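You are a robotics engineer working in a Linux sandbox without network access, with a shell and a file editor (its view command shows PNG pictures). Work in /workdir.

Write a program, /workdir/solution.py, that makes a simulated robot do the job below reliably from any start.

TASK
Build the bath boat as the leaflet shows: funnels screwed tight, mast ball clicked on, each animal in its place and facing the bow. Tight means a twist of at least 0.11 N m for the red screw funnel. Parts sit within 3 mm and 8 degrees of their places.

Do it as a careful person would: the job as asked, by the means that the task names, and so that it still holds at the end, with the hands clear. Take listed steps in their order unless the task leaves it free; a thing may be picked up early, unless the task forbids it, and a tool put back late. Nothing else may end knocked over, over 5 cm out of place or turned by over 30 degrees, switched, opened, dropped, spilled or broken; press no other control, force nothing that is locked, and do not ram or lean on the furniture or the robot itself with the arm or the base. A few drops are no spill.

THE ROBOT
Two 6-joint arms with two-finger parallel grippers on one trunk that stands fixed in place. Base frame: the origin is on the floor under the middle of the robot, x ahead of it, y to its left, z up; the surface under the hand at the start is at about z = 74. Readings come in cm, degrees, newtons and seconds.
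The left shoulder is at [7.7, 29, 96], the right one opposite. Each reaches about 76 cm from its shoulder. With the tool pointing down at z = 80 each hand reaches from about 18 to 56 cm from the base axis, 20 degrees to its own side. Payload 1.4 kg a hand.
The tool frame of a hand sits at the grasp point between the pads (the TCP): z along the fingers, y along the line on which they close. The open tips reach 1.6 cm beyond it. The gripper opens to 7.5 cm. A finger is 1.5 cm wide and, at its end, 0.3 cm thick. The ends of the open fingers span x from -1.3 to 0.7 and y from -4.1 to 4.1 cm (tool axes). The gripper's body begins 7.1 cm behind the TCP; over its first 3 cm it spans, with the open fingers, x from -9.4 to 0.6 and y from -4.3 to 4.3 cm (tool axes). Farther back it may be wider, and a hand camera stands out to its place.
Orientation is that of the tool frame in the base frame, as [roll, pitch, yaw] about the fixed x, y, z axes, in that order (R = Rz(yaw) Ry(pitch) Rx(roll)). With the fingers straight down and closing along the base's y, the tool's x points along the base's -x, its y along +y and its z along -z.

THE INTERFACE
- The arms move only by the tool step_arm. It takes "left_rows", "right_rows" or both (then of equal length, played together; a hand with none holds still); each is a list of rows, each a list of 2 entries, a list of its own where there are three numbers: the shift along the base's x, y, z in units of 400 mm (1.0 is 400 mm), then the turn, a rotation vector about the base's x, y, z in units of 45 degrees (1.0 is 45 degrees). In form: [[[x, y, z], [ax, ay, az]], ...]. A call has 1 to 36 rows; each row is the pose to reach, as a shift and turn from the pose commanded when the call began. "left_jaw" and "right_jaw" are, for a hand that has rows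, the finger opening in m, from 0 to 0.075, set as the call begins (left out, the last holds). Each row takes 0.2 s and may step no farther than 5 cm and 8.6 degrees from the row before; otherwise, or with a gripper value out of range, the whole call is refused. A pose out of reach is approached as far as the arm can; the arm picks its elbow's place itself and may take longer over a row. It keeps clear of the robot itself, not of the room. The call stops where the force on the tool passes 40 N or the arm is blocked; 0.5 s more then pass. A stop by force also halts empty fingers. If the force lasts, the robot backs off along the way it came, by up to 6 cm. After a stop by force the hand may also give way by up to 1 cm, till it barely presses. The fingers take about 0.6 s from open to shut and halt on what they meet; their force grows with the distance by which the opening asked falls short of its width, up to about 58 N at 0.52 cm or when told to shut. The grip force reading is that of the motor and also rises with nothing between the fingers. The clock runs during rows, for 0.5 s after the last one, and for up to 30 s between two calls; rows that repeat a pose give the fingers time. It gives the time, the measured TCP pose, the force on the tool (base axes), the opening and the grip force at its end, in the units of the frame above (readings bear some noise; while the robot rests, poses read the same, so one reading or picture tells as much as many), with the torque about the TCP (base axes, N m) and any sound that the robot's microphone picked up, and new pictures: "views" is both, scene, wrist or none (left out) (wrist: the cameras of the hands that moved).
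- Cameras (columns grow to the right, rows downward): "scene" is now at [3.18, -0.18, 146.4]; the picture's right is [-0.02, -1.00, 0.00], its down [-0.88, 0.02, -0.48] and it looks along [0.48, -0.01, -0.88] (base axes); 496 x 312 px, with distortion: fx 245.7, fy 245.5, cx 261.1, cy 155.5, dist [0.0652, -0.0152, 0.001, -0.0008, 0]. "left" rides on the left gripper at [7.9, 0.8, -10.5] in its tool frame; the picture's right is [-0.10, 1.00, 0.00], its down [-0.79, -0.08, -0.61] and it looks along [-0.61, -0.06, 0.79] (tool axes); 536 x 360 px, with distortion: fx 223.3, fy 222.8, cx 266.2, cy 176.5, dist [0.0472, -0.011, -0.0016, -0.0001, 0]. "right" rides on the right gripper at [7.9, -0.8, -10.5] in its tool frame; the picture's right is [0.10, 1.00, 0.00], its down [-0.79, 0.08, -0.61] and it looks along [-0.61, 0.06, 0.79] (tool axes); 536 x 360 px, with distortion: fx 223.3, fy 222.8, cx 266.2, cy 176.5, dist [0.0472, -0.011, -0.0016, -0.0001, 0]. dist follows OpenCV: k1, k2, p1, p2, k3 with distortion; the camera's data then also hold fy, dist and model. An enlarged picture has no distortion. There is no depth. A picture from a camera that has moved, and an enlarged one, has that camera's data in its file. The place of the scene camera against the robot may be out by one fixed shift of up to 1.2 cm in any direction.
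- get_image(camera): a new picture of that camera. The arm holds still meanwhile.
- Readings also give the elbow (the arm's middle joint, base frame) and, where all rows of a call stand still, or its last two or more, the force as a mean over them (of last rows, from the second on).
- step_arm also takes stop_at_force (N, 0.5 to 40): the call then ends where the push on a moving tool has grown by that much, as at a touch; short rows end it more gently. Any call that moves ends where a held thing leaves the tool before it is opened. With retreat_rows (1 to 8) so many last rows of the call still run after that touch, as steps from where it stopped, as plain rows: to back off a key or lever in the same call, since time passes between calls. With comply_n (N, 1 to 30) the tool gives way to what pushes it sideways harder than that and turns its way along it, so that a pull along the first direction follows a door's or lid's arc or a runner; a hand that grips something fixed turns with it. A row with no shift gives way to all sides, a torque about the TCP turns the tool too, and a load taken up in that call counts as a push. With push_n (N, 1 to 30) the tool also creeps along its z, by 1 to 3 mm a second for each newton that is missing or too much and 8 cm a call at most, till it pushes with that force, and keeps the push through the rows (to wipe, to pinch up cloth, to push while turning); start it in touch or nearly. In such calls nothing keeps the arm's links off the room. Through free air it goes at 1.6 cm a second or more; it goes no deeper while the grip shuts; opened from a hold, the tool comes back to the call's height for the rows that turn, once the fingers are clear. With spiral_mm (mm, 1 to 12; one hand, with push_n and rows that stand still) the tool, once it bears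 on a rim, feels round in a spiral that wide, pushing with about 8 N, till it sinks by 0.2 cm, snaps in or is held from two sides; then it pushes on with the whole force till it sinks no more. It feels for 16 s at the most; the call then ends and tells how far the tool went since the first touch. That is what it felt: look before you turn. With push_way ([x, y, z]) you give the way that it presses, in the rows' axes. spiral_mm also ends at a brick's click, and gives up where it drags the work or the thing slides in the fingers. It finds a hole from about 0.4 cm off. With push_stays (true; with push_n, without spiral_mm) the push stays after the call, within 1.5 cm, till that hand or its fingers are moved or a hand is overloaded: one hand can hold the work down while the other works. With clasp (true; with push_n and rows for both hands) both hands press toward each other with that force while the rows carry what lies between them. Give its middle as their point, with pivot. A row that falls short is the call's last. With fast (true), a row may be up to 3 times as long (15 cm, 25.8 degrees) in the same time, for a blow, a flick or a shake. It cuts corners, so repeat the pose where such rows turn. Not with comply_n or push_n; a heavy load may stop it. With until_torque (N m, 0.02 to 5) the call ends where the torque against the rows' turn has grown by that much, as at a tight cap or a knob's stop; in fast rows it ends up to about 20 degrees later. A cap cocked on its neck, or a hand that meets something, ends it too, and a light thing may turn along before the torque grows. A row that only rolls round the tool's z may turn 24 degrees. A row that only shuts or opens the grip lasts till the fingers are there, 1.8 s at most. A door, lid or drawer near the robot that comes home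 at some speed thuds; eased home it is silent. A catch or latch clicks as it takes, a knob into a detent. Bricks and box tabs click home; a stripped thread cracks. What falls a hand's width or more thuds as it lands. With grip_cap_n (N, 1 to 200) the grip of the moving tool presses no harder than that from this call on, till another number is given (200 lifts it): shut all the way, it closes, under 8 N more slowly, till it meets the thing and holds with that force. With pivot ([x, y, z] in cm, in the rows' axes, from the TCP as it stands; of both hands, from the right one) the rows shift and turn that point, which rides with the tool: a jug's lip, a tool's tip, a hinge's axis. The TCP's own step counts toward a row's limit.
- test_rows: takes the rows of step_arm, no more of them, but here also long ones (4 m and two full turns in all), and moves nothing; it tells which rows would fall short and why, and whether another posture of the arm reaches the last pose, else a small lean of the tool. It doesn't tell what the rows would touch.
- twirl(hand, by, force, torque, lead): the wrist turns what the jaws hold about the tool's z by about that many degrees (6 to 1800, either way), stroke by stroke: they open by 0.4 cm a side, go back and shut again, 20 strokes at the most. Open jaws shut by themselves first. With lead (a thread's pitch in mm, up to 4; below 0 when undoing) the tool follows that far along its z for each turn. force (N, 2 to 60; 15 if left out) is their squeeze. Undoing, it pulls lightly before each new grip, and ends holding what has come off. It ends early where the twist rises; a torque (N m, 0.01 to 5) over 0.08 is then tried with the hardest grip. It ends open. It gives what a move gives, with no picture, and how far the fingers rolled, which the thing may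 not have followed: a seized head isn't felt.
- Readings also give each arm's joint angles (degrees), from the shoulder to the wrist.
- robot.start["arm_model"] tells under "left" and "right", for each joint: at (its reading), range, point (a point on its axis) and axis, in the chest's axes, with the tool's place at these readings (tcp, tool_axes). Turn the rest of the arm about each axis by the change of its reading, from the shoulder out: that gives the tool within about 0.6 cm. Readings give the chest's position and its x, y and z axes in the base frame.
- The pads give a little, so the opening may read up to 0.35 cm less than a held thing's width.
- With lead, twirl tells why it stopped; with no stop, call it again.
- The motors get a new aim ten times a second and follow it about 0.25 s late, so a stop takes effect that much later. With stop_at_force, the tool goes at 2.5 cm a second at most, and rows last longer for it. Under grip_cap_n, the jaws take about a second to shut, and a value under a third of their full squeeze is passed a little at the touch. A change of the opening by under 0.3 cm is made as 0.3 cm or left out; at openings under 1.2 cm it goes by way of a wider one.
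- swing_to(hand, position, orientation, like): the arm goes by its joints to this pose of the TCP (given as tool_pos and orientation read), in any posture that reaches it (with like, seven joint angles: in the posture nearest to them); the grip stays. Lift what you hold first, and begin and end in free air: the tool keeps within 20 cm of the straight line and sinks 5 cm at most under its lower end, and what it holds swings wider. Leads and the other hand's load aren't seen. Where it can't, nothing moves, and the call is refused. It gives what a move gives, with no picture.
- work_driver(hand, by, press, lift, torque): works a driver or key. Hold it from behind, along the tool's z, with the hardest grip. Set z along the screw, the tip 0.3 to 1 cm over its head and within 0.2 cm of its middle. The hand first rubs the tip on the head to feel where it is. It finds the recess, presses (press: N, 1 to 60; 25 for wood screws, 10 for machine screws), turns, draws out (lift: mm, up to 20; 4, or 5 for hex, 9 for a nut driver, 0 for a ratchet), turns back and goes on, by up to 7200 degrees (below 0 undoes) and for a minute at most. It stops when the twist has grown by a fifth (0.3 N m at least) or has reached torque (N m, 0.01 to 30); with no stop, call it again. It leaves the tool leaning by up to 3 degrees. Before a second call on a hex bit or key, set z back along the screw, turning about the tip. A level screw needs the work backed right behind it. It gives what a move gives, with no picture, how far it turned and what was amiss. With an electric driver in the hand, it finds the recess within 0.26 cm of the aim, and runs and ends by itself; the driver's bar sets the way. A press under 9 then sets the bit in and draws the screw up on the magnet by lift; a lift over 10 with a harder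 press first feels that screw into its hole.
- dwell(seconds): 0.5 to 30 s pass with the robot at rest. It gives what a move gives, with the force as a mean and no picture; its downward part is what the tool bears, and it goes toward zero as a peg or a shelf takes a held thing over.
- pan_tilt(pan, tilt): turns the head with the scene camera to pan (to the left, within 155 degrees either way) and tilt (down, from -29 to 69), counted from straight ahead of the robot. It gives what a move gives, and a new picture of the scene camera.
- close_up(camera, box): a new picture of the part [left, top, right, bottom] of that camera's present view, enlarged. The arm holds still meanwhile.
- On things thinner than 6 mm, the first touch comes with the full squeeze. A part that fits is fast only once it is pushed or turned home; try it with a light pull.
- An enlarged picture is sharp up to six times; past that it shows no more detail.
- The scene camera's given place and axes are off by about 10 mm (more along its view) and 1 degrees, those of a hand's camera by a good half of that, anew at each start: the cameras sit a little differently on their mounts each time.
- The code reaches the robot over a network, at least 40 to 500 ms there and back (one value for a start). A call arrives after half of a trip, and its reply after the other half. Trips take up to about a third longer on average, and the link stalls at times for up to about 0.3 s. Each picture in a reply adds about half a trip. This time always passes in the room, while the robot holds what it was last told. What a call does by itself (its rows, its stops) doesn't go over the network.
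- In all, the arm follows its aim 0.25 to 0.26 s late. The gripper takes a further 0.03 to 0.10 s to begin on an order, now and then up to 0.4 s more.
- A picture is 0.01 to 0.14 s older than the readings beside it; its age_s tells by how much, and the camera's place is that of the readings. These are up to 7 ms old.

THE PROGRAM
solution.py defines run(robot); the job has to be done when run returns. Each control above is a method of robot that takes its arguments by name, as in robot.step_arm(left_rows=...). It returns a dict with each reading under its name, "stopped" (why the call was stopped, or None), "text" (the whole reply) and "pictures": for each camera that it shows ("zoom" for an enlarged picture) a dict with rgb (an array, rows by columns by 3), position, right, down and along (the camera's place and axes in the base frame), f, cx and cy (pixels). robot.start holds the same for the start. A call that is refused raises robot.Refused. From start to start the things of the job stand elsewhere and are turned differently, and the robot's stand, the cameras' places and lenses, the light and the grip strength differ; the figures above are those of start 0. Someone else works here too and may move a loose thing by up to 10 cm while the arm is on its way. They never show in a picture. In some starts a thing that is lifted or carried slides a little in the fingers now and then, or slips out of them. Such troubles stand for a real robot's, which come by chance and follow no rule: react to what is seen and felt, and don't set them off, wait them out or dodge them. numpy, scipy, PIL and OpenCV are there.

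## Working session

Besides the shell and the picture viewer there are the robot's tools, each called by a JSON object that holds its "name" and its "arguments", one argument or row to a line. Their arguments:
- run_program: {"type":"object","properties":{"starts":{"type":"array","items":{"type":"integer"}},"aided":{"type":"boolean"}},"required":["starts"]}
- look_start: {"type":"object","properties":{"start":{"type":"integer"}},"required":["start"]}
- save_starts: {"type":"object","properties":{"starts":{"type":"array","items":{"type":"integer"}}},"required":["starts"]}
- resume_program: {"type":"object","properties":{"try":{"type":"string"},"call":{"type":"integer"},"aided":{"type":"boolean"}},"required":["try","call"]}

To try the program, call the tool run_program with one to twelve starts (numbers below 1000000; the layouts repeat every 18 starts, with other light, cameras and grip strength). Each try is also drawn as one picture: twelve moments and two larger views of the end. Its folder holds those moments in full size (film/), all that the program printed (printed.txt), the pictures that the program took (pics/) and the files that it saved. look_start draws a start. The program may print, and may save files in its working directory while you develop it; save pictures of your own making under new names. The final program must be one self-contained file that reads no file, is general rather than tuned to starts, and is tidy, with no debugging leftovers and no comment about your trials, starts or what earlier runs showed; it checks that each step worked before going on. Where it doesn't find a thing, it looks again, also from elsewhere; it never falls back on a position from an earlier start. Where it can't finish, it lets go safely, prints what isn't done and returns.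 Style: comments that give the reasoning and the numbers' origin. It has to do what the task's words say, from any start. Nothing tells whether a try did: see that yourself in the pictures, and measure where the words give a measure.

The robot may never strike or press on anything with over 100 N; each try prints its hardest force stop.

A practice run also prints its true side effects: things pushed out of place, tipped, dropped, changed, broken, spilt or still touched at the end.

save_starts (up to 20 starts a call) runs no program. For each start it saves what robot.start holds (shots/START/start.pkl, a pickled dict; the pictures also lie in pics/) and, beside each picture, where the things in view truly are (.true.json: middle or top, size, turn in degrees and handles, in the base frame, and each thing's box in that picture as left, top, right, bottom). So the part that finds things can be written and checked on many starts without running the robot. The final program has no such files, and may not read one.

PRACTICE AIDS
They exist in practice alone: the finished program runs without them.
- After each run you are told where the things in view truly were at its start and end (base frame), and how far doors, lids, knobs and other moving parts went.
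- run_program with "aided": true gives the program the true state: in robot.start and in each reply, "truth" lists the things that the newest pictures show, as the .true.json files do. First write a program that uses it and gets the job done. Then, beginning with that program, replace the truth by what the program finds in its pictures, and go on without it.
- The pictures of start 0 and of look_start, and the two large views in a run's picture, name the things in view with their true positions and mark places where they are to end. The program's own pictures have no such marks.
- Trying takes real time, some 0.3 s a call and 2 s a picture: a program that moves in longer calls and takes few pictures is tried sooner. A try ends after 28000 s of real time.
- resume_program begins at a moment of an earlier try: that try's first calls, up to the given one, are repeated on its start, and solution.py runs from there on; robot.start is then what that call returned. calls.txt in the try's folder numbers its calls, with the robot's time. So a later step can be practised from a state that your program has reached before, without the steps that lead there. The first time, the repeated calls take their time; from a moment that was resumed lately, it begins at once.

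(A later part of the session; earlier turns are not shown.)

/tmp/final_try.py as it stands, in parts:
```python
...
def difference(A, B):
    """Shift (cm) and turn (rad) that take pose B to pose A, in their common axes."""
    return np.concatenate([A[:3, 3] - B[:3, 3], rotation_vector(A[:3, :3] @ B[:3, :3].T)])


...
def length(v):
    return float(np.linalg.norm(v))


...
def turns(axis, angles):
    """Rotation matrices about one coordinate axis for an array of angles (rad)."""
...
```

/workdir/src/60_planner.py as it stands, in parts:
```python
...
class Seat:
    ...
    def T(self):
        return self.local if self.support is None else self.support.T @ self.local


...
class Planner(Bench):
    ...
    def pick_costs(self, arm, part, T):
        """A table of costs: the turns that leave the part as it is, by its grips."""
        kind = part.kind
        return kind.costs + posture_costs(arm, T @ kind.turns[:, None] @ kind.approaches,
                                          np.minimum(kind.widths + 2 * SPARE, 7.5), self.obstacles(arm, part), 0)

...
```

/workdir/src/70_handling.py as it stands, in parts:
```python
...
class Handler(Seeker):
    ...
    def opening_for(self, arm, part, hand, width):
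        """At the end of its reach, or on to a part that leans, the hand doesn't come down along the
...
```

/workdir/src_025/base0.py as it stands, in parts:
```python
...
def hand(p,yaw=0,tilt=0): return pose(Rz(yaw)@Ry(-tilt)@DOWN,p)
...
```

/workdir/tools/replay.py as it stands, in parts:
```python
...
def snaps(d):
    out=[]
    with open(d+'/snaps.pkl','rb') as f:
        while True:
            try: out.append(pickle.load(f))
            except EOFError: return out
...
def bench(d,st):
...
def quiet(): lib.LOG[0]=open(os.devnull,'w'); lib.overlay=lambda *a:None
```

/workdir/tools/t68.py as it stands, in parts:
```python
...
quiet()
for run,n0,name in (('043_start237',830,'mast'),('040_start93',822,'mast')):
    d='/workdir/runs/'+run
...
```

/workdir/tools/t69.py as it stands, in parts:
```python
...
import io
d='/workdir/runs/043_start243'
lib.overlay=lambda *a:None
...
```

```bash
cd /workdir && cat src/70_handling.py
```

```text
# --------------------------------------------------------------------------
# Picking and placing
# --------------------------------------------------------------------------

PITCH = 0.2          # of the funnels' thread (cm), from how far they sink with each turn
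THREAD = 1.2         # and its length
TIGHT = 0.2          # N m: nearly twice what is asked, since the twist is read only roughly
ROLL_FRICTION = 0.08  # what the wrist's torque reads while it turns freely


def hand_over(part, seat, height, aside=(0, 0), yaw=0):
    """The hand's pose with the part that it holds that far over its seat."""
    if seat.support is None:
        return raised(seat.T, height) @ inverse(part.local)
    return seat.T @ upright(*aside, height, yaw) @ inverse(part.local)


class Handler(Seeker):
    def over(self, part, hand):
        """By how much the hand must rise for its fingertips to be level with the part's top."""
        return max(part.points()[:, 2].max() - apply(hand, (0, 0, 1.6))[2], 0) + 0.3

    def opening_for(self, arm, part, hand, width):
        """At the end of its reach, or on to a part that leans, the hand doesn't come down along the
        part's axis. As far as there is room, the fingers open wider by that, or one would land on top."""
        q, axis = arm.posture(hand), part.T[:3, 2]
        way = (arm.linkage.forward(lifted(arm, q, self.over(part, hand) + 0.5)) - arm.linkage.forward(q))[:3, 3]
        aslant = abs((way - axis * (way @ axis)) @ hand[:3, 1])
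        openings = np.minimum(width + 2 * np.linspace(SPARE, SPARE + min(aslant, 1.5), 6), 7.5)
        costs = posture_costs(arm, np.tile(hand, (6, 1, 1)), openings, self.obstacles(arm, part), 0)
        return max(openings[costs < costs[0] + 1.5], default=openings[0])

    def grasp(self, part, later):
        """Shuts on the part with the arm and the grip that suit what comes later.
        Gives the arm, and the hand's pose in the part's axes."""
        kind = part.kind
        for attempt in range(4):
            cost, arm, turn, k = self.best_grip(part, later)
            if cost == np.inf:
                raise Trouble(f'the {part.name} is out of reach')
            planned = part.T @ kind.turns[turn] @ kind.approaches[k]
            self.make_way(arm)
            self.go(arm, lifted(arm, arm.posture(planned), min(self.over(part, planned), 7) + 2.5))
            arm.set_jaws(self.opening_for(arm, part, planned, kind.widths[k]))
            arm.stroke(arm.modelled(arm.target))
            self.refind(arm, part)
            goal = part.T @ kind.turns[turn] @ kind.approaches[k]
            change = difference(goal, planned)
            if (length(change[:3]) < 1.5 and length(change[3:]) < 0.25 * (1 + attempt)
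                    and self.pick_costs(arm, part, part.T)[turn, k] < np.inf):
                break
            if self.best_grip(part, {arm: later[arm]})[0] < cost + 2:
                later = {arm: later[arm]}
        else:
            raise Trouble(f"the {part.name} doesn't keep still")
        self.come_down(arm, part, goal)
        miss = inverse(goal) @ arm.hand.T
        arm.set_jaws(0, 6, grip_cap_n=kind.squeeze)
        trace('grip', part, arm, cost, 'tilt', 180 - lean_of(goal), 'miss', miss[:3, 3], 'width', kind.widths[k], arm.opening,
              np.degrees(arm.q).round())
        if arm.opening < 0.6 * kind.widths[k] - 0.1:
            arm.set_jaws(kind.widths[k] + 2 * SPARE)
            arm.shunned.append(arm.q)
            raise Trouble(f'the fingers missed the {part.name}')
        # The pads centre the part between them and square it up; the rest of the miss stays.
        stays = pose(miss[:3, 3] * (1, 0, 1), rotation(rotation_vector(miss[:3, :3]) * (0, 1, 0)))
        return arm, kind.grips[k] @ stays

    def come_down(self, arm, part, goal):
        """With the elbow nearly straight a stroke may miss by millimetres; the next one allows for
        that, and more timidly once it has overshot. Fingers that stay too high would shut on the
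        part's shoulder and squirt it away."""
        q, aim, gain, miss = arm.posture(goal), goal, 0.6, np.zeros(3)
        arm.stroke(arm.modelled(lifted(arm, q, self.over(part, goal) + 0.5)))
        arm.slide(arm.modelled(lifted(arm, q, 0.6)))
        for slack in (0, 0, 0, 0.05, 0.1, 0.15, 0.2):
            arm.stroke(aim, free=False)
            last, miss = miss, (goal - arm.hand.T)[:3, 3]
            trace('come down', part, miss)
            blocked = length(miss) > 0.75 and length(miss - last) < 0.15
            if blocked or (length(miss) < 0.3 + slack and miss[2] > -0.2 - slack):
                break
            gain *= 0.55 if miss @ last < 0 else 1
            aim = shifted(aim, np.clip(gain * miss, -0.3, 0.3))
        arm.settle()
        if length(miss) > (0.75 if part.kind.radius > 10 else 0.5):
            arm.shunned.append(q)
            raise Trouble(f"the fingers don't get round the {part.name}")

    def leave(self, arm, part):
        arm.slide(arm.modelled(lifted(arm, arm.target, min(self.over(part, arm.hand.T), 7) + 1.5)))

    def hold(self, arm, part, grip):
        part.parent, part.local, arm.held = arm.hand, inverse(grip), part
        arm.free_bias, arm.load_width, arm.taken_at, arm.fumbles = arm.bias.copy(), arm.opening, arm.q, 0
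        arm.load_doubt, arm.load_support = grip_doubt(part, (0.15, 0.06, 0.15), (1.5, 2, 3)), 0.0

    def pick(self, part, later):
        arm, grip = self.grasp(part, later)
        self.hold(arm, part, grip)
        arm.slide(arm.modelled(lifted(arm, arm.target, 3)))
        self.check_load(arm)
        return arm

    def let_go(self, arm, seat):
        """Opens just enough, and leaves straight upward."""
        part, arm.bias = arm.held, arm.free_bias
        arm.settle()
        arm.set_jaws(arm.opening + 0.2 + 2 * RELEASE)
        part.attach(seat.support)
        part.local = raised(part.local, -max(misfit(part, seat)[0][2], 0) if seat.fall else 0)
        arm.held = None
        self.leave(arm, part)

    def tow_plan(self):
        """A better site to which the boat can slide freely, one of the parts that the posts
        run through as a handle, and what that handle's grips cost on the way."""
        hull, start = self.hull, self.hull.local
        handles = [part for part in self.parts if part.done and part.name in ('hull', 'deck', 'cabin', 'roof')]
        for site in self.building_sites()[:150:3]:
            way = np.array([between(start, site, share) for share in np.linspace(0, 1, 30)])
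            room = self.standing_room(hull, way)[0]
            if awkwardness(site) < awkwardness(start) - 0.5 and room.min() > min(room[0], 1) - 0.2:
                later = {handle: dict.fromkeys(self.free_arms(), 0) for handle in handles}
                for hull.local, handle, arm in itertools.product(way[14::15], handles, self.free_arms()):
                    later[handle][arm] += self.pick_costs(arm, handle, handle.T)
                hull.local = start
                costs = {handle: self.best_grip(handle, later[handle])[0] for handle in handles}
                handle = min(costs, key=costs.get)
                if costs[handle] < np.inf:
                    return site, handle, later[handle]

    def tow(self, site, handle, later):
        hull = self.hull
        arm, _ = self.grasp(handle, later)
        start, hold = hull.local, inverse(hull.local) @ arm.hand.T
        self.site, self.boat_moved = site, True
        try:
            arm.follow([arm.posture(between(start, site, share) @ hold) for share in np.linspace(0, 1, 36)[1:]])
        finally:
            hull.local = levelled(arm.hand.T @ inverse(hold))
            arm.settle()
            arm.set_jaws(arm.opening + 2 * SPARE)
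        trace('tow', handle, arm, start, site, hull.local)
        self.leave(arm, handle)

    def trim(self, pennant):
        """Under the ball the pennant can't be lifted any more. The fingers turn it
        by closing on its flag where that ought to be, 20 degrees at a time."""
        seat, opening = self.seat(pennant), 4.0

        def pinches():
            turn = misfit(pennant, seat)[2]
            return seat.T @ upright(0, 0, 0, turn - np.clip(turn, -20, 20)) @ np.array(
                [row[0] for row in grips((-2.9, 0, 2.3), 0, (0, 180), (0.6,))])

        costs = [posture_costs(arm, pinches(), opening, self.obstacles(arm, pennant), 0) for arm in self.arms]
        number, k = np.unravel_index(np.argmin(costs), np.shape(costs))
        arm = self.arms[number]
        if np.min(costs) == np.inf:
            raise Trouble("the pennant's flag is out of reach")
        self.make_way(arm)
        self.go(arm, lifted(arm, arm.posture(pinches()[k]), 4))
        arm.set_jaws(opening)
        arm.stroke(arm.modelled(arm.target))
        self.refind(arm, pennant)
        self.come_down(arm, pennant, pinches()[k])
        arm.set_jaws(0.25, 6)
        pennant.local = pennant.local @ upright(0, 0, 0, -np.clip(misfit(pennant, seat)[2], -20, 20))
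        arm.set_jaws(opening)
        self.leave(arm, pennant)

    def draw_near(self, buoy):
        """A buoy that lies beyond a grip's reach is drawn closer with the shut fingertips, which
        bear on its near side with 3 N."""

        def choice(arms):
            costs = np.array([self.hook_costs(arm, buoy) for arm in arms])
            if costs.min() == np.inf:
                raise Trouble('the buoy is out of reach')
            number, *k = np.unravel_index(costs.argmin(), costs.shape)
            return arms[number], tuple(k)

        arm, k = choice(self.free_arms())
        self.make_way(arm)
        self.go(arm, lifted(arm, arm.posture(hooks(buoy, 0)[k]), 3.5))
        arm.set_jaws(5)
        arm.stroke(arm.modelled(arm.target))
        self.refind(arm, buoy)
        _, k = choice([arm])
        way = [hooks(buoy, drawn)[k] for drawn in np.linspace(0, DRAW, 21)]
        arm.set_jaws(0, 6, grip_cap_n=10)
        self.come_down(arm, buoy, way[0])
        arm.bear([1, 2, 3])
        arm.follow([arm.posture(T) for T in way[1:]], force=3)
        buoy.local = shifted(buoy.local, (way[-1] - way[0])[:3, 3])
        trace('drawn', buoy, arm, k, buoy.T)
        self.leave(arm, buoy)

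    def place(self, arm, seat):
        part = arm.held
        costs = self.place_costs(arm, part, seat).ravel()
        if costs.min() == np.inf:
            raise Trouble(f"the {part.name} can't be put in place as it is held")
        part.local = part.local @ inverse(part.kind.turns[costs.argmin()])   # a turn that leaves it as it is
        goal = functools.partial(hand_over, part, seat)
        self.make_way(arm)
        if seat.support is not None:
            self.check_boat()
        self.go(arm, lifted(arm, arm.posture(goal(seat.entry + 1)), 2))
        arm.stroke(goal(seat.entry + 1), tip=apply(part.T, seat.point))
        if seat.support is not None or part.kind.rests:
            self.watch(arm, seat, goal)
        if seat.support is None:
            self.check_load(arm)
            arm.stroke(goal(0.7))
            arm.slide(goal(-0.3), 0.3)
        else:
            part.support, part.home = seat.support, seat.local
            self.hover(arm, seat, goal)
            {'funnel': self.screw, 'ball': self.click}.get(part.name, self.insert)(arm, seat, goal)
        self.finish(arm, seat)

    def watch(self, arm, seat, goal):
        """Has the other hand look on while this one puts its part in and leaves again."""
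        ends = [arm.posture(goal(0, yaw=-angle)) for angle in range(0, SWEEP * (arm.held.name == 'funnel') + 1, 30)]
        self.post_observer(arm, arm.held, apply(raised(seat.T, seat.entry), seat.point),
                           ends[:1] + [lifted(arm, q, max(9, seat.entry + 3)) for q in ends])

    def finish(self, arm, seat):
        part = arm.held
        self.let_go(arm, seat)
        if part.done:   # felt to be tight, or heard to click
            part.local = part.home
        else:
            self.confirm(arm, part, seat)
        if self.observer is not None:
            self.park(self.observer)

    def hover(self, arm, seat, goal):
        """Brings the held part to rest just over its seat."""
        for attempt in range(4):
            shift, lean, turn = self.measure(arm, seat)
            if attempt and length(shift[:2]) < 0.15 and lean < 2 and abs(turn) < 2:
                break
            if self.place_costs(arm, arm.held, seat).ravel()[0] == np.inf and (lean > 6 or abs(turn) > 6):
                raise Trouble(f'the {arm.held.name} has shifted too far in the fingers')
            arm.stroke(goal(seat.entry + 0.7), tip=apply(arm.held.T, seat.point))

    def enter(self, arm, seat, goal, entered):
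        """Comes down, with 2 or 3 N at most, till the part has entered. A miss leaves it resting
        on the rim, where it is measured to aim better. Gives the aim that worked."""
        part, aside, depth = arm.held, np.zeros(2), 0.6
        for attempt in range(12):
            # The cameras may be half a millimetre out, so later tries feel round their aim.
            probe = 0.03 * math.sqrt(max(attempt - 2, 0)) * np.array([math.cos(2.4 * attempt), math.sin(2.4 * attempt)])
            arm.stroke(goal(seat.entry - depth, aside + probe), free=False, tip=apply(part.T, seat.point))
            trace('try', part, attempt, *misfit(part, seat), 'entry', seat.entry, 'aside', aside, probe)
            shift = self.measure(arm, seat)[0]
            if entered(shift):
                return aside + probe
            aside -= np.clip(0.3 * (shift[:2] - probe), -0.1, 0.1)
            if length(shift[:2]) < 0.12 and shift[2] < seat.entry - 0.06:   # past the rim, but the hand stays high
                depth = min(depth + 0.15, 1.0)
        arm.fumbles += 1
        arm.shunned.append(arm.q)
        raise Trouble(f"the {part.name} doesn't find its place")

    def insert(self, arm, seat, goal):
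        def entered(shift):
            return shift[2] < seat.entry - 0.28 and length(shift[:2]) < 0.4

        def down(shift):
            return shift[2] < seat.fall + (0.5 if arm.held.name == 'buoy' else 0.2)   # a buoy slips down by itself

        for attempt in range(4):
            if not entered(misfit(arm.held, seat)[0]):
                aside = self.enter(arm, seat, goal, entered)
                if not (seat.fall and down(misfit(arm.held, seat)[0])):
                    arm.slide(goal(seat.fall or -0.4, aside), 0.4)
            else:   # it binds on the way, so it is drawn back a little and set straight
                arm.stroke(goal(seat.fall - 0.2 - 0.2 * attempt), free=False)
            trace('down', arm.held, *misfit(arm.held, seat))
            if down(misfit(arm.held, seat)[0]) or down(self.measure(arm, seat)[0]):
                return
        raise Trouble(f"the {arm.held.name} doesn't go down")

    def click(self, arm, seat, goal):
        """Presses the ball on, harder and harder till it is heard to take."""
        self.enter(arm, seat, goal, lambda shift: shift[2] < seat.entry - 0.4 and length(shift[:2]) < 0.2)
        arm.settle()
        arm.set_jaws(0, 3, grip_cap_n=FULL_SQUEEZE)
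        for force in range(4, 33, 4):
            reply = arm.bear([force - 2, force, force])
            trace('press', force, *misfit(arm.held, seat), np.degrees(arm.q - arm.target).round(1))
            heard = 'snap' in reply['text'] or 'click' in reply['text']
            if heard:
                break
        arm.bear(np.linspace(force, 0, 5))
        arm.held.done = heard or self.measure(arm, seat)[0][2] < 0.15
        if not arm.held.done:
            arm.fumbles += 1
            raise Trouble("the ball doesn't click on")

    def screw(self, arm, seat, goal):
        rests = []

        def centred(shift):
            """The post's tip centres the funnel. Where the cameras are a millimetre out, that
            shows in two tries that end at the same place."""
            rests.append(shift[:2])
            steady = len(rests) > 1 and length(rests[-1] - rests[-2]) < 0.06
            return length(shift[:2]) < (0.16 if steady else 0.08)

        self.enter(arm, seat, goal, centred)
        self.run_down(arm, seat, goal, THREAD)

    def screw_further(self, funnel):
        """Takes a funnel anew that was let go on its thread."""
        seat = Seat(funnel.support, funnel.home)

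        def set_on_post():
            funnel.local = raised(seat.local, np.clip(misfit(funnel, seat)[0][2], 0, THREAD))
            return misfit(funnel, seat)[0][2]

        set_on_post()
        arm, _ = self.grasp(funnel, {arm: self.place_costs(arm, funnel, seat) for arm in self.free_arms()})
        height = set_on_post()
        self.hold(arm, funnel, inverse(funnel.T) @ arm.hand.T)
        goal = functools.partial(hand_over, funnel, seat)
        self.watch(arm, seat, goal)
        self.run_down(arm, seat, goal, height)
        self.finish(arm, seat)

    def run_down(self, arm, seat, goal, height):
        """Turns the funnel down in half turns of the hand, then tightens it. Once it is on the
        thread it counts as part of the boat: if the hand rose with it, the boat would come along."""
        part, drifts = arm.held, {looker: looker.drift for looker in self.lookers(arm)}

        def turn(angles, **options):
            """Gives whether the hand got there."""
            try:
                arm.follow([arm.posture(goal(height + PITCH * angle / 360, yaw=angle)) for angle in angles], **options)
            except Stopped:
                return False
            return True

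        def tighten():
            """The boat would turn along at 0.13 N m; 10 N from above hold it for three times that."""
            arm.bear([3, 6, 10])
            twists = [0, 0]
            for angle in range(-3, -90, -3):
                if min(twists[-2:]) > TIGHT or not turn([angle + 1.5, angle], force=10):
                    break
                twists.append(arm.twist - ROLL_FRICTION)
                trace('tighten', angle, arm.twist, np.degrees(arm.q - arm.target).round(1))
            arm.settle()
            arm.bear([6, 3, 0])
            return min(twists[-2:]) > TIGHT

        home, misgivings = False, 0
        for _ in range(18):   # twelve half turns are needed
            yaw = yaw_of(arm.hand.T)
            if home and height < 0.25:
                part.slack = not tighten()
                if not part.slack:
                    return
                misgivings += 1
            else:   # slowly near the end, since the stop comes a quarter of a second late
                home = not turn(np.linspace(0, -SWEEP, 24 if height > 0.3 else 46)[1:], force=1.5, until_torque=0.06)
            part.done = part.slack = True
            angle = wrapped(yaw_of(arm.hand.T) - yaw + 90) - 90
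            height = max(height + PITCH * angle / 360, 0)
            seen, support = self.funnel_height(arm, seat, height, drifts)
            trace('turn', angle, 'twist', arm.twist, 'height', height, seen, support, 'opening', arm.opening)
            if support > 0.55:
                height = seen
            misgivings += (support <= 0.55) + (abs(arm.opening - arm.load_width) > 0.3)
            if misgivings >= 3:
                break
            arm.settle()
            arm.set_jaws(arm.load_width + 2 * SPARE)
            turn(np.linspace(angle, 0, 24))
            with contextlib.suppress(Stopped):
                arm.stroke(goal(height))
            arm.settle()
            arm.set_jaws(0, 6, grip_cap_n=40 if home else 12)
        raise Trouble("a funnel doesn't get tight")
```

```bash
cd /workdir && cat src/80_job.py src/90_run.py src/67_search.py
```

```text
# --------------------------------------------------------------------------
# The job
# --------------------------------------------------------------------------

# The leaflet's steps.
ORDER = ['hull', 'wheel', 'ballast', 'deck', 'cabin', 'roof', 'funnel', 'funnel', 'mast', 'buoy', 'buoy',
         'pennant', 'ball', 'giraffe body', 'lion body', 'fox body', 'giraffe head', 'lion head', 'fox head']
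PATIENCE = 8   # troubles in one step


class Builder(Handler):
    def to_do(self):
        names = ORDER.copy()
        for part in self.parts:
            if part.done and not part.slack:
                names.remove(part.name)
        return names

    def build(self):
        """Takes the steps in their order, and repeats each till it has worked."""
        self.set_up()
        troubles, shaken, finished = collections.Counter(), not all(part.known for part in self.parts), False
        while not finished:
            left = len(self.to_do())
            try:
                if shaken:
                    self.recover()
                shaken = False
                trace('=====', len(ORDER) + 1 - len(self.to_do()), (self.to_do() + ['end'])[0])
                if self.hull.done and troubles[left] < 4:
                    self.bring_boat_back()
                if self.to_do():
                    self.take_step(self.to_do()[0])
                else:
                    finished = self.check_work()
            except SETBACKS as trouble:
                trace('TROUBLE', trouble)
                troubles[left] += 1
                if troubles[left] > PATIENCE:
                    raise Failure(trouble)
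                print(f'Looking and trying again, since {trouble}.')
                shaken = True

    def take_step(self, name):
        if name == 'hull':
            self.bring_hull()
        else:
            for arm in self.arms:
                if arm.held is not None and arm.held.name != name:
                    self.put_down(arm, self.seat(self.deck) if arm.held is self.deck else None)
            self.install(name)
        for arm in self.arms:
            arm.shunned.clear()

    def bring_hull(self):
        """The deck lies where the boat is best built. The right hand holds it aside, in a grip
        with which it can be put down elsewhere, while the left one brings the hull there."""
        hull, deck, right = self.hull, self.deck, self.arms[1]
        sites = self.building_sites()
        if not len(sites):
            raise Trouble('there is no room to build the boat')
        self.site = sites[0]
        if right.held is None:
            first, start = {right: self.pick_costs(right, deck, deck.T).min(0)}, hull.local
            hull.local = self.site
            later = self.later_costs(deck, self.stopover(deck, self.seat(deck), first)[1] or self.seat(deck), [right])
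            hull.local = start
            self.pick(deck, later)
        edge = min(apply(T, hull.kind.points)[:, 1].min() for T in (hull.T, self.site))
        aside = lifted(right, right.target, TABLE + 17 - right.hand.T[2, 3])
        while apply(right.modelled(aside) @ deck.local, deck.kind.points)[:, 1].max() > edge - 6:
            aside[0] -= 0.03
        self.go(right, aside)
        self.move(hull, Seat(None, self.site))
        hull.done = True

    def bring_boat_back(self):
        """If someone has pushed it to the table's edge, or to where it is hard to reach."""
        plan = awkwardness(self.hull.T) > awkwardness(self.site) + 0.7 and self.tow_plan()
        if plan:
            self.tow(*plan)
            self.recover()

    def install(self, name):
        for part in self.parts:
            if part.slack:
                return self.screw_further(part)
        if len(self.free_arms()) == 2:
            self.check_table()
        parts = [part for part in self.parts if part.name == name and not part.done and part.known]
        if not parts:
            raise Trouble(f"the {name} isn't to be seen")
        part = min(parts, key=lambda part: (part.parent is None, part.T[0, 3]))
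        seat = self.seat(part)
        if self.holder(part) is None and seated(part, seat) and name != 'funnel':   # it has dropped into place
            part.attach(seat.support)
            part.support, part.home = seat.support, seat.local
        else:
            self.move(part, seat)
        part.done = True

    def move(self, part, seat):
        """From wherever the part stands to the seat, by way of a stopover if no one grip suits both."""
        for _ in range(5):
            arm = self.holder(part)
            if arm is None:
                self.get_at(part)
                later = self.later_costs(part, seat, self.free_arms())
                cost = self.best_grip(part, later)[0]
                detour, stop = self.stopover(part, seat) if cost > 8 else (np.inf, None)
                arm = self.pick(part, self.later_costs(part, stop, later) if detour + 5 < cost else later)
            cost = self.place_costs(arm, part, seat).min() + 6 * arm.fumbles ** 2
            detour, stop = self.stopover(part, seat) if cost > 9 else (np.inf, None)
            if cost == detour == np.inf:
                if part is not self.deck:   # where that was taken, the hull stands now
                    self.put_back(arm)
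                raise Trouble(f"the {part.name} can't be put anywhere as it is held")
            if cost < detour + 5:
                return self.place(arm, seat)
            trace('stopover', part, stop.T, cost, detour)
            self.place(arm, stop)
        raise Trouble(f'no grip brings the {part.name} to its place')

    def get_at(self, part):
        """Sees to it that there is a grip on the part."""
        arms = self.free_arms()
        if self.make_room(part, lambda: self.best_grip(part, dict.fromkeys(arms, 0))[0]):
            return
        if part.name == 'buoy' and self.make_room(part, lambda: min(self.hook_costs(arm, part).min() for arm in arms)):
            return self.draw_near(part)
        part.doubt()
        raise Trouble(f'the {part.name} is out of reach')

    def make_room(self, part, cost):
        """Puts neighbours of the part elsewhere till the cost is finite. Gives whether it is."""

        def cost_without(others):
            for other in others:
                other.known = False
            result = cost()
            for other in others:
                other.known = True
            return result

        near = [other for other in self.parts if other.known and other.parent is None and not other.done
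                and other is not part and length((other.T - part.T)[:3, 3]) < 16]
        while cost() == np.inf:
            if cost_without(near) == np.inf:
                return False
            other = min(near, key=lambda other: (cost_without([other]), length((other.T - part.T)[:3, 3])))
            near.remove(other)
            stop = self.stopover(other, None)[1]
            trace('make room', other, stop and stop.T)
            if stop is not None:
                self.put_down(self.pick(other, self.later_costs(other, stop, self.free_arms())))
        return True

    def put_down(self, arm, seat=None):
        """Wherever there is room, so that it can be taken again for the seat."""
        self.make_way(arm)
        self.check_load(arm)
        stop = self.stopover(arm.held, seat)[1]
        if stop is not None:
            self.place(arm, stop)

    def check_work(self):
        """The pennant and the heads are loose, and a hand may have brushed them since they were
        put on. Gives whether all are as they should be; if so, the hands are clear."""
        for part in [part for part in self.parts if part.name == 'pennant' or part.name.endswith('head')]:
            seat = self.seat(part)
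            arm = self.look_from_above(apply(part.T, (0, 0, part.kind.height)), self.arms)
            if arm is None:
                continue
            self.post_observer(arm, part, apply(part.T, part.kind.middle), [arm.q])
            guesses = [part.local] + [seat.local @ upright(0, 0, 0, yaw) for yaw in (15, -15, 35, -35, 60, -60)]
            support = self.locate(arm, part, spread(0.2, 4), guesses)
            trace('check', part, *misfit(part, seat), support)
            if part.name == 'pennant':
                if support > 0.4 and abs(misfit(part, seat)[2]) > 4.5:
                    self.trim(part)
                    raise Trouble("the pennant doesn't point aft")
            elif support < 0.4 or not seated(part, seat):
                part.done = False
                if support < 0.4:
                    part.doubt()
                raise Trouble(f"the {part.name} isn't in its place")
        for arm in self.arms:
            self.park(arm)
        return True

    def put_back(self, arm):
        """Whatever the fingers still hold goes back to where it was taken, to be looked for anew."""
        part = arm.held
        if arm.opening > 0.6 * arm.load_width:
            self.go(arm, lifted(arm, arm.taken_at, 3))
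            arm.slide(arm.modelled(arm.taken_at))
        part.attach(None)
        part.known, arm.held, arm.bias = False, None, arm.free_bias
        arm.set_jaws(arm.load_width + 2 * SPARE)
        arm.slide(arm.modelled(lifted(arm, arm.target, 3)))

    def recover(self):
        """Back off, see what the hands still hold, and look for whatever is lost."""
        for arm in self.arms:
            part = arm.held
            if part is not None and part.done:
                self.let_go(arm, Seat(part.support, part.home))
            elif arm.cornered:
                arm.back_off()
            if arm.held is not None and (arm.opening < 0.6 * arm.load_width or not part.known):
                self.put_back(arm)
        lost = self.boat_moved or not all(part.known for part in self.parts)
        for arm in sorted(self.arms, key=lambda arm: (arm.held is not None, -arm.hand.T[2, 3])):
            if self.room(arm, self.columns(arm, other_arm=False)) < 1.5:
                arm.slide(arm.modelled(lifted(arm, arm.target, 3)))
            if lost or arm.held is None:
                self.park(arm)
        if lost:
            self.search()

    def give_up(self):
        """Puts down what the hands hold, and takes them out of the way."""
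        for arm in self.arms:
            with contextlib.suppress(*SETBACKS):
                if arm.held is not None and arm.held.done:
                    self.let_go(arm, Seat(arm.held.support, arm.held.home))
                elif arm.held is not None and arm.held.known:
                    self.put_down(arm)
            with contextlib.suppress(*SETBACKS):
                if arm.held is not None:
                    self.put_back(arm)
                self.park(arm)
def run(robot):
    builder = Builder(robot)
    try:
        builder.build()
        print('The boat is built.')
    except Failure as reason:
        builder.give_up()
        print(f"Stopped: {reason}. Not done: {', '.join(builder.to_do()) or 'the last check'}.")
# --------------------------------------------------------------------------
# Finding what is lost: moved by someone, hidden, dropped or fallen over
# --------------------------------------------------------------------------

class Backdrop:
    """A grid over a picture, with how far off the known things are and how well they explain its colours."""

    def __init__(self, picture, scenery, step):
        grid = np.stack(np.meshgrid(*[np.arange(0.0, size, step) for size in picture.size]), -1)
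        self.picture, self.step, self.rows = picture, step, len(grid)
        self.pixels, self.features = grid.reshape(-1, 2), colour_features(picture.colours(grid)).reshape(-1, 3)
        index, depth, paint, _ = cast(picture, scenery, self.pixels)
        self.depth = np.full(len(self.pixels), np.inf)
        np.minimum.at(self.depth, index, depth)
        expected = nearest_paint(len(self.pixels), index, depth, paint)
        self.explained = np.where(expected == PAINT['any'], 1, paint_match(self.features, expected))

    def strays(self, part):
        """The middles of the largest patches that have the part's colours where nothing known has them."""
        match = np.max([paint_match(self.features, paint) for paint in part.kind.paints], 0)
        mask = ((match > 0.4) & (match > self.explained + 0.2)).reshape(self.rows, -1).astype(np.uint8)
        count, _, sizes, middles = cv2.connectedComponentsWithStats(
            cv2.morphologyEx(mask, cv2.MORPH_OPEN, np.ones((3, 3))))
        labels = sorted(range(1, count), key=lambda label: -sizes[label, -1])[:3]
        return [middles[label] * self.step for label in labels if sizes[label, -1] > 14]

    def gain(self, part):
        """By how much better the colours are explained with the part where it is now."""
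        index, depth, paint, _ = cast(self.picture, [part], self.pixels)
        front = depth < self.depth[index] + 0.3
        paints = nearest_paint(len(self.pixels), index[front], depth[front], paint[front])
        seen = paints != PAINT['table']
        return np.sum(paint_match(self.features[seen], paints[seen]) - np.maximum(self.explained[seen], 0.3))


def stray_places(picture, part, scenery):
    """Where on the boat the part may lie: a patch is about a centimetre over the surface behind it."""
    places = []
    for pixel in Backdrop(picture, scenery, 3).strays(part):
        depth = cast(picture, scenery, pixel[None])[1]
        ground = apply(picture.frame.T, picture.ray(pixel) * depth.min())[2] if len(depth) else TABLE
        places.append(np.append(picture.on_plane(pixel, ground + 1)[:2], ground))
    return places


def tumbled_poses(pictures, part, scenery, random):
    """Poses, turned any way, in which the part would cover the stray patches of two enlargements."""
    backdrops, middle = [Backdrop(picture, scenery, 8) for picture in pictures], part.kind.middle
    patches = [backdrop.strays(part)[:1] for backdrop in backdrops]
    if len(pictures) < 2 or not all(patches):
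        return []
    # The point nearest to both lines of sight.
    sights = [unit(picture.frame.T[:3, :3] @ picture.ray(patch[0])) for picture, patch in zip(pictures, patches)]
    across = np.array([np.eye(3) - np.outer(sight, sight) for sight in sights])
    centre = np.linalg.solve(across.sum(0), sum(A @ picture.frame.T[:3, 3] for A, picture in zip(across, pictures)))

    def gain(T):
        part.local = T @ pose(-middle)
        return sum(backdrop.gain(part) for backdrop in backdrops)

    poses = [pose(centre, rotation(vector)) for vector in random.normal(0, 2, (500, 3))]
    if part.kind.radius > 10:   # too wide to roll over, though one edge may lie up on something
        poses = [upright(*centre, yaw_of(T)) @ pose(random.normal(0, 1, 3), rotation(random.normal(0, (0.4, 0.15, 0))))
                 for T in poses]
    poses = sorted(poses, key=gain)[-16:]
    for size in (1, 1, 0.7, 0.7, 0.4, 0.4):
        steps = size * random.normal(0, [0.3] * 3 + [0.2] * 3, (len(poses), 10, 6))
        poses = [max([T] + [nudged(T, step) for step in row], key=gain) for T, row in zip(poses, steps)]
    return [T @ pose(-middle) for T in sorted(poses, key=gain)[-10:]]


class Seeker(Watcher):
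    def find_boat(self):
        """By the deck if that is on, since it hides the hull; the rest goes along."""
        top = self.deck if self.deck.done else self.hull
        probe = Part(top.name, top.kind)
        probe.local = top.T
        others = [thing for thing in self.scenery() if self.hull not in thing.lineage()]
        merit = recognise(self.head.zoom(top.points(), 13), probe, others, 12, 60)
        trace('find boat', merit, difference(probe.T, top.T))
        if merit < 0.3:
            raise Trouble("the boat isn't to be seen")
        self.hull.local, self.boat_moved = levelled(probe.T @ inverse(top.T) @ self.hull.T), False

    def look_from_above(self, place, arms):
        """Brings one of the hands' cameras over a place. Gives its arm, or None."""
        ring = level(circle(2.5, *place[:2], 12), place[2] + 0.5)
        _, q, arm = min(((*self.viewpoint(arm, place, (40, 70), [ring], self.columns(arm, other_arm=False)), arm)
                         for arm in arms), key=lambda option: option[0])
        if q is None:
            return None
        self.make_way(arm)
        self.go(arm, q)
        arm.stroke(arm.modelled(q))
        return arm

    def inspect(self, part, place):
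        """A close look for the part round a place on the table or on the boat, however it lies."""
        arm, last, kind = self.look_from_above(place, self.free_arms()), part.local, part.kind
        if arm is None:
            return False
        on_boat = place[2] > TABLE + 0.2
        starts = [pose(place) @ rest for rest in [np.eye(4)] + kind.rests]
        if part.home is not None:   # it may have dropped into its seat, or on to that seat's rim
            seat = self.seat(part)
            starts += [raised(seat.T, height) for height in (0, seat.entry)] * (length((seat.T[:3, 3] - place)[:2]) < 4)
        picture, scenery = arm.eye.zoom([place], kind.radius + 4), self.scenery()
        merit = recognise(picture, part, scenery, 3, 180, {arm.hand: self.hand_doubt(arm, 1.5)}, starts)
        trace('inspect', part, place, merit, part.T)
        if on_boat or merit < 0.6:
            targets = [picture.on_plane(pixel, place[2] + 1.5) for pixel in Backdrop(picture, scenery, 8).strays(part)]
            if merit > 0.2:
                targets.append(apply(part.T, kind.middle))
            merit = self.see_leaning(arm, part, targets[0], on_boat) if targets else 0
        part.known = merit > 0.5
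        if not part.known:
            part.local = last
        return part.known

    def see_leaning(self, arm, part, target, on_boat):
        """A part that has dropped may lean on something any way, which takes two views to tell.
        Gives the share of its edges that were found."""
        self.post_observer(arm, part, target, [arm.q])
        pictures = self.look(arm, target + (part.kind.radius + 2.5) * np.vstack([np.eye(3), -np.eye(3)]))
        things, doubts = self.see_boat(arm, pictures, self.hull) if on_boat else ([], self.hand_doubts(arm))

        def fitted(guess):
            part.local = guess
            free = about_point(spread(0.6, 15), -part.T[:3, :3] @ part.kind.middle)
            fit = Fit({part: free, **doubts}, [(pictures, [part] + things, self.scenery())],
                      (1, 0.6, 0.3, 0.12, 0.06), 160)
            result = fit.support(part)[0], part.local
            trace('inspect2', part, result[0], part.T, part.T[2, :3], fit)
            fit.undo()
            return result

        guesses = [part.local] + tumbled_poses(pictures[1::2], part, self.scenery(), self.random)
        results = [fitted(guess) for guess in guesses]
        if part.name.endswith('head'):   # most of its outline is the same however it is rolled
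            T = max(results, key=lambda result: result[0])[1]
            results += [fitted(T @ upright(0, 0, 0, roll)) for roll in range(45, 360, 45)]
        support, part.local = max(results, key=lambda result: result[0])
        if part.name == 'wheel':   # it is taken by whichever paddles are on top
            part.local = max(spun(part.local, range(0, 360, 60)), key=lambda T: T[2, 2])
        return support

    def outlooks(self):
        """The head's camera first, then the hands' over various parts of the table."""
        for arm in self.free_arms():
            self.park(arm)
        if self.boat_moved:
            self.find_boat()
        yield self.head
        for x, y in ((45, 8), (35, 35), (62, 22)):
            for arm in self.free_arms():
                if self.look_from_above(np.array([x, y * arm.sign, TABLE]), [arm]):
                    yield arm.eye

    def search(self):
        """Looks till the places of all parts are known, or there is nowhere else to look from."""
        for eye in self.outlooks():
            plan = survey(eye, self.parts, self.arm_things())
            lost = [part for part in self.parts if not part.known and self.holder(part) is None]
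            boat = eye.zoom(self.hull.points(), 5) if lost and self.hull.done else None
            scenery = self.scenery()
            places = {part: [np.append(spot[:2], TABLE) for spot, kinds in plan.spots(scenery, [part.kind]) if kinds]
                      + (stray_places(boat, part, scenery) if boat else []) for part in lost}
            for part in lost:
                trace('lost', part, part.T, places[part])
                for place in sorted(places[part], key=lambda place: length((place - part.T[:3, 3])[:2]))[:3]:
                    if self.inspect(part, place):
                        break
            if all(part.known for part in lost):
                return
```

```bash
cd /workdir && cat tools/replay.py && cat tools/t69.py && cat tools/go.sh && cat > tools/t70.py <<'E'
from replay import *
import glob, time
quiet()
for run in ('043_start237','040_start93','043_start234'):
    d='/workdir/runs/'+run
    for st in snaps(d):
        if st['what']=='refind':
            B,args,kw=bench(d,st); arm,p=args
            if p.parent is not None and p.name!='pennant': continue
            t0=time.time()
            costs=B.pick_costs(arm,p,p.T); hands=p.T@p.kind.turns[:,None]@p.kind.approaches
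            dist=np.array([[length(difference(h,arm.hand.T)[3:]) for h in row] for row in hands]); t,k=np.unravel_index((dist+0.001*np.minimum(costs,50)).argmin(),dist.shape)
            goal=hands[t,k]
            t0=time.time()
            try:
                o=B.opening_for(arm,p,goal,p.kind.widths[k])
            except Exception as e:
                o=repr(e)
            print(run,st['n'],p.name,'width',p.kind.widths[k],'opening',o,'extra', (o-p.kind.widths[k]) if not isinstance(o,str) else None, round(time.time()-t0,2))
E
tools/go.sh '{}' >/dev/null; cd tools && timeout 400 python t70.py | cut -c1-150
```

```text
# offline replay of one vision step from snaps.pkl:  B,args,kw=bench(run,snap)
import os; os.environ['OFFLINE']='1'
from lib import *
import lib
from picmap import picmap
QUIET=[False]
class Fake:
    def __init__(s,d,start,n): s.m=picmap(d); s.start=start; s.n=n; s.t=0
    def pic(s,key):
        s.n+=1; f=s.m[s.n]; data=json.load(open(f+'.json')); data['rgb']=cv2.imread(f+'.png')[...,::-1]; return {'pictures':{key:data}}
    def get_image(s,camera): return s.pic(camera)
    def close_up(s,camera,box): return s.pic('zoom')
def snaps(d):
    out=[]
    with open(d+'/snaps.pkl','rb') as f:
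        while True:
            try: out.append(pickle.load(f))
            except EOFError: return out
CACHE={}
def bench(d,st):
    if d not in CACHE:
        ck=pickle.load(open(sorted(glob.glob(d+'/ck*.pkl'))[0],'rb')); r=Fake(d,ck['start'],0); B=Builder(r); B.head=Eye(r,'scene',Frame(ck['headT']),ck['head']); B.all=list(B.parts); CACHE[d]=B
    B=CACHE[d]; B.robot.n=st['n']; lib.ROBOT[0]=B.robot; st=pickle.loads(pickle.dumps(st))
    B.parts=[]
    for s in st['parts']: B.parts.append(next(p for p in B.all if p.name==s['name'] and p not in B.parts))
    fr=lambda f:None if f is None else B.parts[f[1]] if f[0]=='part' else B.arms[f[1]].hand
    B.__dict__.update(st['B']); B.head.frame.local=st['headT']; B.observer=None if st.get('observer') is None else B.arms[st['observer']]
    for a,s in zip(B.arms,st['arms']): a.camera.local=s.pop('camera'); a.held=fr(s.pop('held')); a.__dict__.update(s); a.update_frames()
    for p,s in zip(B.parts,st['parts']): p.parent=fr(s.pop('parent')); p.support=fr(s.pop('support',None)); p.__dict__.update(s)
    args=[B.arms[x[1]] if x[0]=='arm' else B.parts[x[1]] if x[0]=='part' else Seat(None if x[1] is None else B.parts[x[1]],*x[2:]) if x[0]=='seat' else x[1] for x in st['args']]
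    return B,args,st['kw']
def name_of(st):
    for x in st['args']:
        if x[0]=='part': return st['parts'][x[1]]['name']
    if st['args']:
        h=st['arms'][st['args'][0][1]]['held']; return h and st['parts'][h[1]]['name']
src=open('/workdir/src/dev.py').read()
exec(src[src.index('ROBOT=[None]'):src.index('def check(b)')],vars(lib)); lib.LOG[0]=sys.stdout
os.makedirs('/workdir/off',exist_ok=True); os.chdir('/workdir/off')
def quiet(): lib.LOG[0]=open(os.devnull,'w'); lib.overlay=lambda *a:None
from replay import *
import io
d='/workdir/runs/043_start243'
lib.overlay=lambda *a:None
S=[st for st in snaps(d) if st['what']=='see_leaning' or st['what']=='inspect']
print([(st['what'],st['n']) for st in S])
#!/bin/bash
# go.sh 'json' : write dev.json and build the dev program
cd /workdir; echo "$1" > dev.json; python tools/build.py ${2:-src/x_job.py} src/dev.py; python -m pyflakes solution.py 2>/dev/null | grep -v "imported but unused\|redefinition" | head; python -c "import ast;ast.parse(open('solution.py').read())"
043_start237 138 deck width 0.45 opening 1.850063174604444 extra 1.400063174604444 0.0
043_start237 150 hull width 1.0 opening 2.4001752902146154 extra 1.4001752902146154 0.0
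043_start237 187 wheel width 5.0 opening 6.400029216975228 extra 1.400029216975228 0.0
043_start237 228 ballast width 2.2 opening 3.60011428521266 extra 1.40011428521266 0.0
043_start237 256 ballast width 5.0 opening 6.400130132047671 extra 1.4001301320476713 0.0
043_start237 330 deck width 0.45 opening 1.8500373352929462 extra 1.4000373352929463 0.0
043_start237 371 cabin width 5.2 opening 6.600344330077888 extra 1.4003443300778882 0.0
043_start237 415 roof width 5.8 opening 7.2000251174140475 extra 1.4000251174140477 0.0
043_start237 454 funnel width 2.4 opening 3.8001060772055006 extra 1.4001060772055007 0.0
043_start237 637 funnel width 2.4 opening 3.80005044342579 extra 1.40005044342579 0.0
043_start237 830 mast width 1.0 opening 4.8040671187385025 extra 3.8040671187385025 0.0
043_start237 860 mast width 1.0 opening 3.4990955808193527 extra 2.4990955808193527 0.0
043_start237 888 mast width 1.0 opening 2.4011797525240803 extra 1.4011797525240803 0.0
043_start237 932 buoy width 3.7 opening 5.100077986439571 extra 1.4000779864395705 0.0
043_start237 972 buoy width 3.7 opening 5.100005800031964 extra 1.4000058000319635 0.0
043_start237 994 buoy width 3.7 opening 5.100114995666018 extra 1.4001149956660175 0.0
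043_start237 1040 pennant width 1.5 opening 2.9000136334710955 extra 1.4000136334710955 0.0
043_start237 1086 ball width 2.15 opening 3.5500022066583856 extra 1.4000022066583857 0.0
043_start237 1137 giraffe body width 2.8 opening 4.200233708426272 extra 1.4002337084262724 0.0
043_start237 1181 lion body width 2.8 opening 4.20008214785678 extra 1.4000821478567804 0.0
043_start237 1220 fox body width 2.8 opening 4.200031911855316 extra 1.400031911855316 0.0
043_start237 1273 giraffe head width 2.8 opening 4.20023502474099 extra 1.40023502474099 0.0
043_start237 1301 giraffe head width 2.8 opening 4.200505082045317 extra 1.400505082045317 0.0
043_start237 1347 lion head width 3.45 opening 4.850035848073012 extra 1.4000358480730117 0.0
043_start237 1376 lion head width 3.45 opening 4.850101584076846 extra 1.4001015840768458 0.0
043_start237 1420 fox head width 2.8 opening 4.200055174957416 extra 1.4000551749574166 0.0
040_start93 131 deck width 0.45 opening 1.8501628889341077 extra 1.4001628889341078 0.0
040_start93 143 hull width 1.0 opening 2.4011761887081384 extra 1.4011761887081384 0.0
040_start93 181 wheel width 5.0 opening 6.400043666005073 extra 1.4000436660050726 0.0
040_start93 227 ballast width 2.2 opening 3.600124355601407 extra 1.400124355601407 0.0
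040_start93 258 ballast width 5.0 opening 6.400020654520919 extra 1.4000206545209188 0.0
040_start93 322 deck width 0.45 opening 1.8502303611014828 extra 1.4002303611014828 0.0
040_start93 368 cabin width 5.2 opening 6.60029646647191 extra 1.40029646647191 0.0
040_start93 407 roof width 5.8 opening 7.200023585911696 extra 1.400023585911696 0.0
040_start93 457 funnel width 2.4 opening 3.8002966621458008 extra 1.4002966621458008 0.0
040_start93 640 funnel width 2.4 opening 3.8000425040994723 extra 1.4000425040994724 0.0
040_start93 822 mast width 1.0 opening 4.450349303442588 extra 3.4503493034425876 0.0
040_start93 854 mast width 1.0 opening 2.921402736819158 extra 1.9214027368191582 0.0
040_start93 883 mast width 1.0 opening 3.023590476103902 extra 2.023590476103902 0.0
040_start93 904 mast width 1.0 opening 2.401251401076811 extra 1.4012514010768111 0.0
040_start93 949 buoy width 3.7 opening 5.100089084949822 extra 1.4000890849498218 0.0
040_start93 989 buoy width 3.7 opening 5.1000020983139 extra 1.4000020983138999 0.0
040_start93 1010 buoy width 3.7 opening 5.100040821955405 extra 1.4000408219554048 0.0
040_start93 1051 pennant width 1.5 opening 2.9000623129552303 extra 1.4000623129552303 0.0
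040_start93 1092 ball width 2.15 opening 3.550006561788969 extra 1.400006561788969 0.0
040_start93 1139 giraffe body width 2.8 opening 4.200399690338509 extra 1.4003996903385092 0.0
040_start93 1183 lion body width 2.8 opening 4.200234814822482 extra 1.4002348148224826 0.0
040_start93 1279 fox body width 2.8 opening 4.200019115935068 extra 1.4000191159350681 0.0
040_start93 1337 giraffe head width 2.8 opening 4.200202184799841 extra 1.4002021847998414 0.0
040_start93 1365 giraffe head width 2.8 opening 4.200315896865995 extra 1.4003158968659948 0.0
040_start93 1410 lion head width 3.45 opening 4.85004799290598 extra 1.4000479929059795 0.0
040_start93 1438 lion head width 3.45 opening 4.850305310204505 extra 1.400305310204505 0.0
040_start93 1478 fox head width 2.8 opening 4.200124959516416 extra 1.4001249595164165 0.0
040_start93 1530 pennant width 1.5 opening 2.9021361078716947 extra 1.4021361078716947 0.0
043_start234 129 deck width 0.45 opening 1.8500131391630388 extra 1.4000131391630388 0.0
043_start234 141 hull width 1.0 opening 2.400643767358807 extra 1.4006437673588068 0.0
043_start234 180 wheel width 5.0 opening 6.400009756339985 extra 1.4000097563399851 0.0
043_start234 219 ballast width 5.0 opening 6.400007599013524 extra 1.4000075990135237 0.0
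043_start234 259 deck width 0.45 opening 1.8501512803168791 extra 1.4001512803168792 0.0
043_start234 300 cabin width 5.2 opening 6.600237753955474 extra 1.4002377539554738 0.0
043_start234 339 roof width 5.8 opening 7.200100456612185 extra 1.4001004566121855 0.0
043_start234 378 funnel width 2.4 opening 3.800221869262508 extra 1.400221869262508 0.0
043_start234 556 funnel width 2.4 opening 3.8001480875125084 extra 1.4001480875125085 0.0
043_start234 739 mast width 1.0 opening 2.4060280938393 extra 1.4060280938393 0.0
043_start234 779 buoy width 3.7 opening 5.100013663250858 extra 1.4000136632508582 0.0
043_start234 824 buoy width 3.7 opening 5.100064587622432 extra 1.400064587622432 0.0
043_start234 869 pennant width 1.5 opening 2.900078697946994 extra 1.4000786979469941 0.0
043_start234 910 ball width 2.15 opening 3.5500090747249766 extra 1.4000090747249767 0.0
043_start234 959 giraffe body width 2.8 opening 4.200608913127102 extra 1.400608913127102 0.0
043_start234 998 lion body width 2.8 opening 4.200474025654474 extra 1.400474025654474 0.0
043_start234 1027 lion body width 2.8 opening 4.200231653863627 extra 1.400231653863627 0.0
043_start234 1037 lion body width 2.8 opening 4.200482396493865 extra 1.4004823964938655 0.0
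043_start234 1084 fox body width 2.8 opening 4.200307159157159 extra 1.4003071591571592 0.0
043_start234 1123 giraffe head width 2.8 opening 4.200034193468961 extra 1.4000341934689615 0.0
043_start234 1162 lion head width 3.45 opening 4.850056689820242 extra 1.400056689820242 0.0
043_start234 1190 lion head width 3.45 opening 4.85003624260491 extra 1.4000362426049096 0.0
043_start234 1229 fox head width 2.8 opening 4.200022842601876 extra 1.4000228426018761 0.0
043_start234 1258 fox head width 2.8 opening 4.2008182868965855 extra 1.4008182868965857 0.0
```

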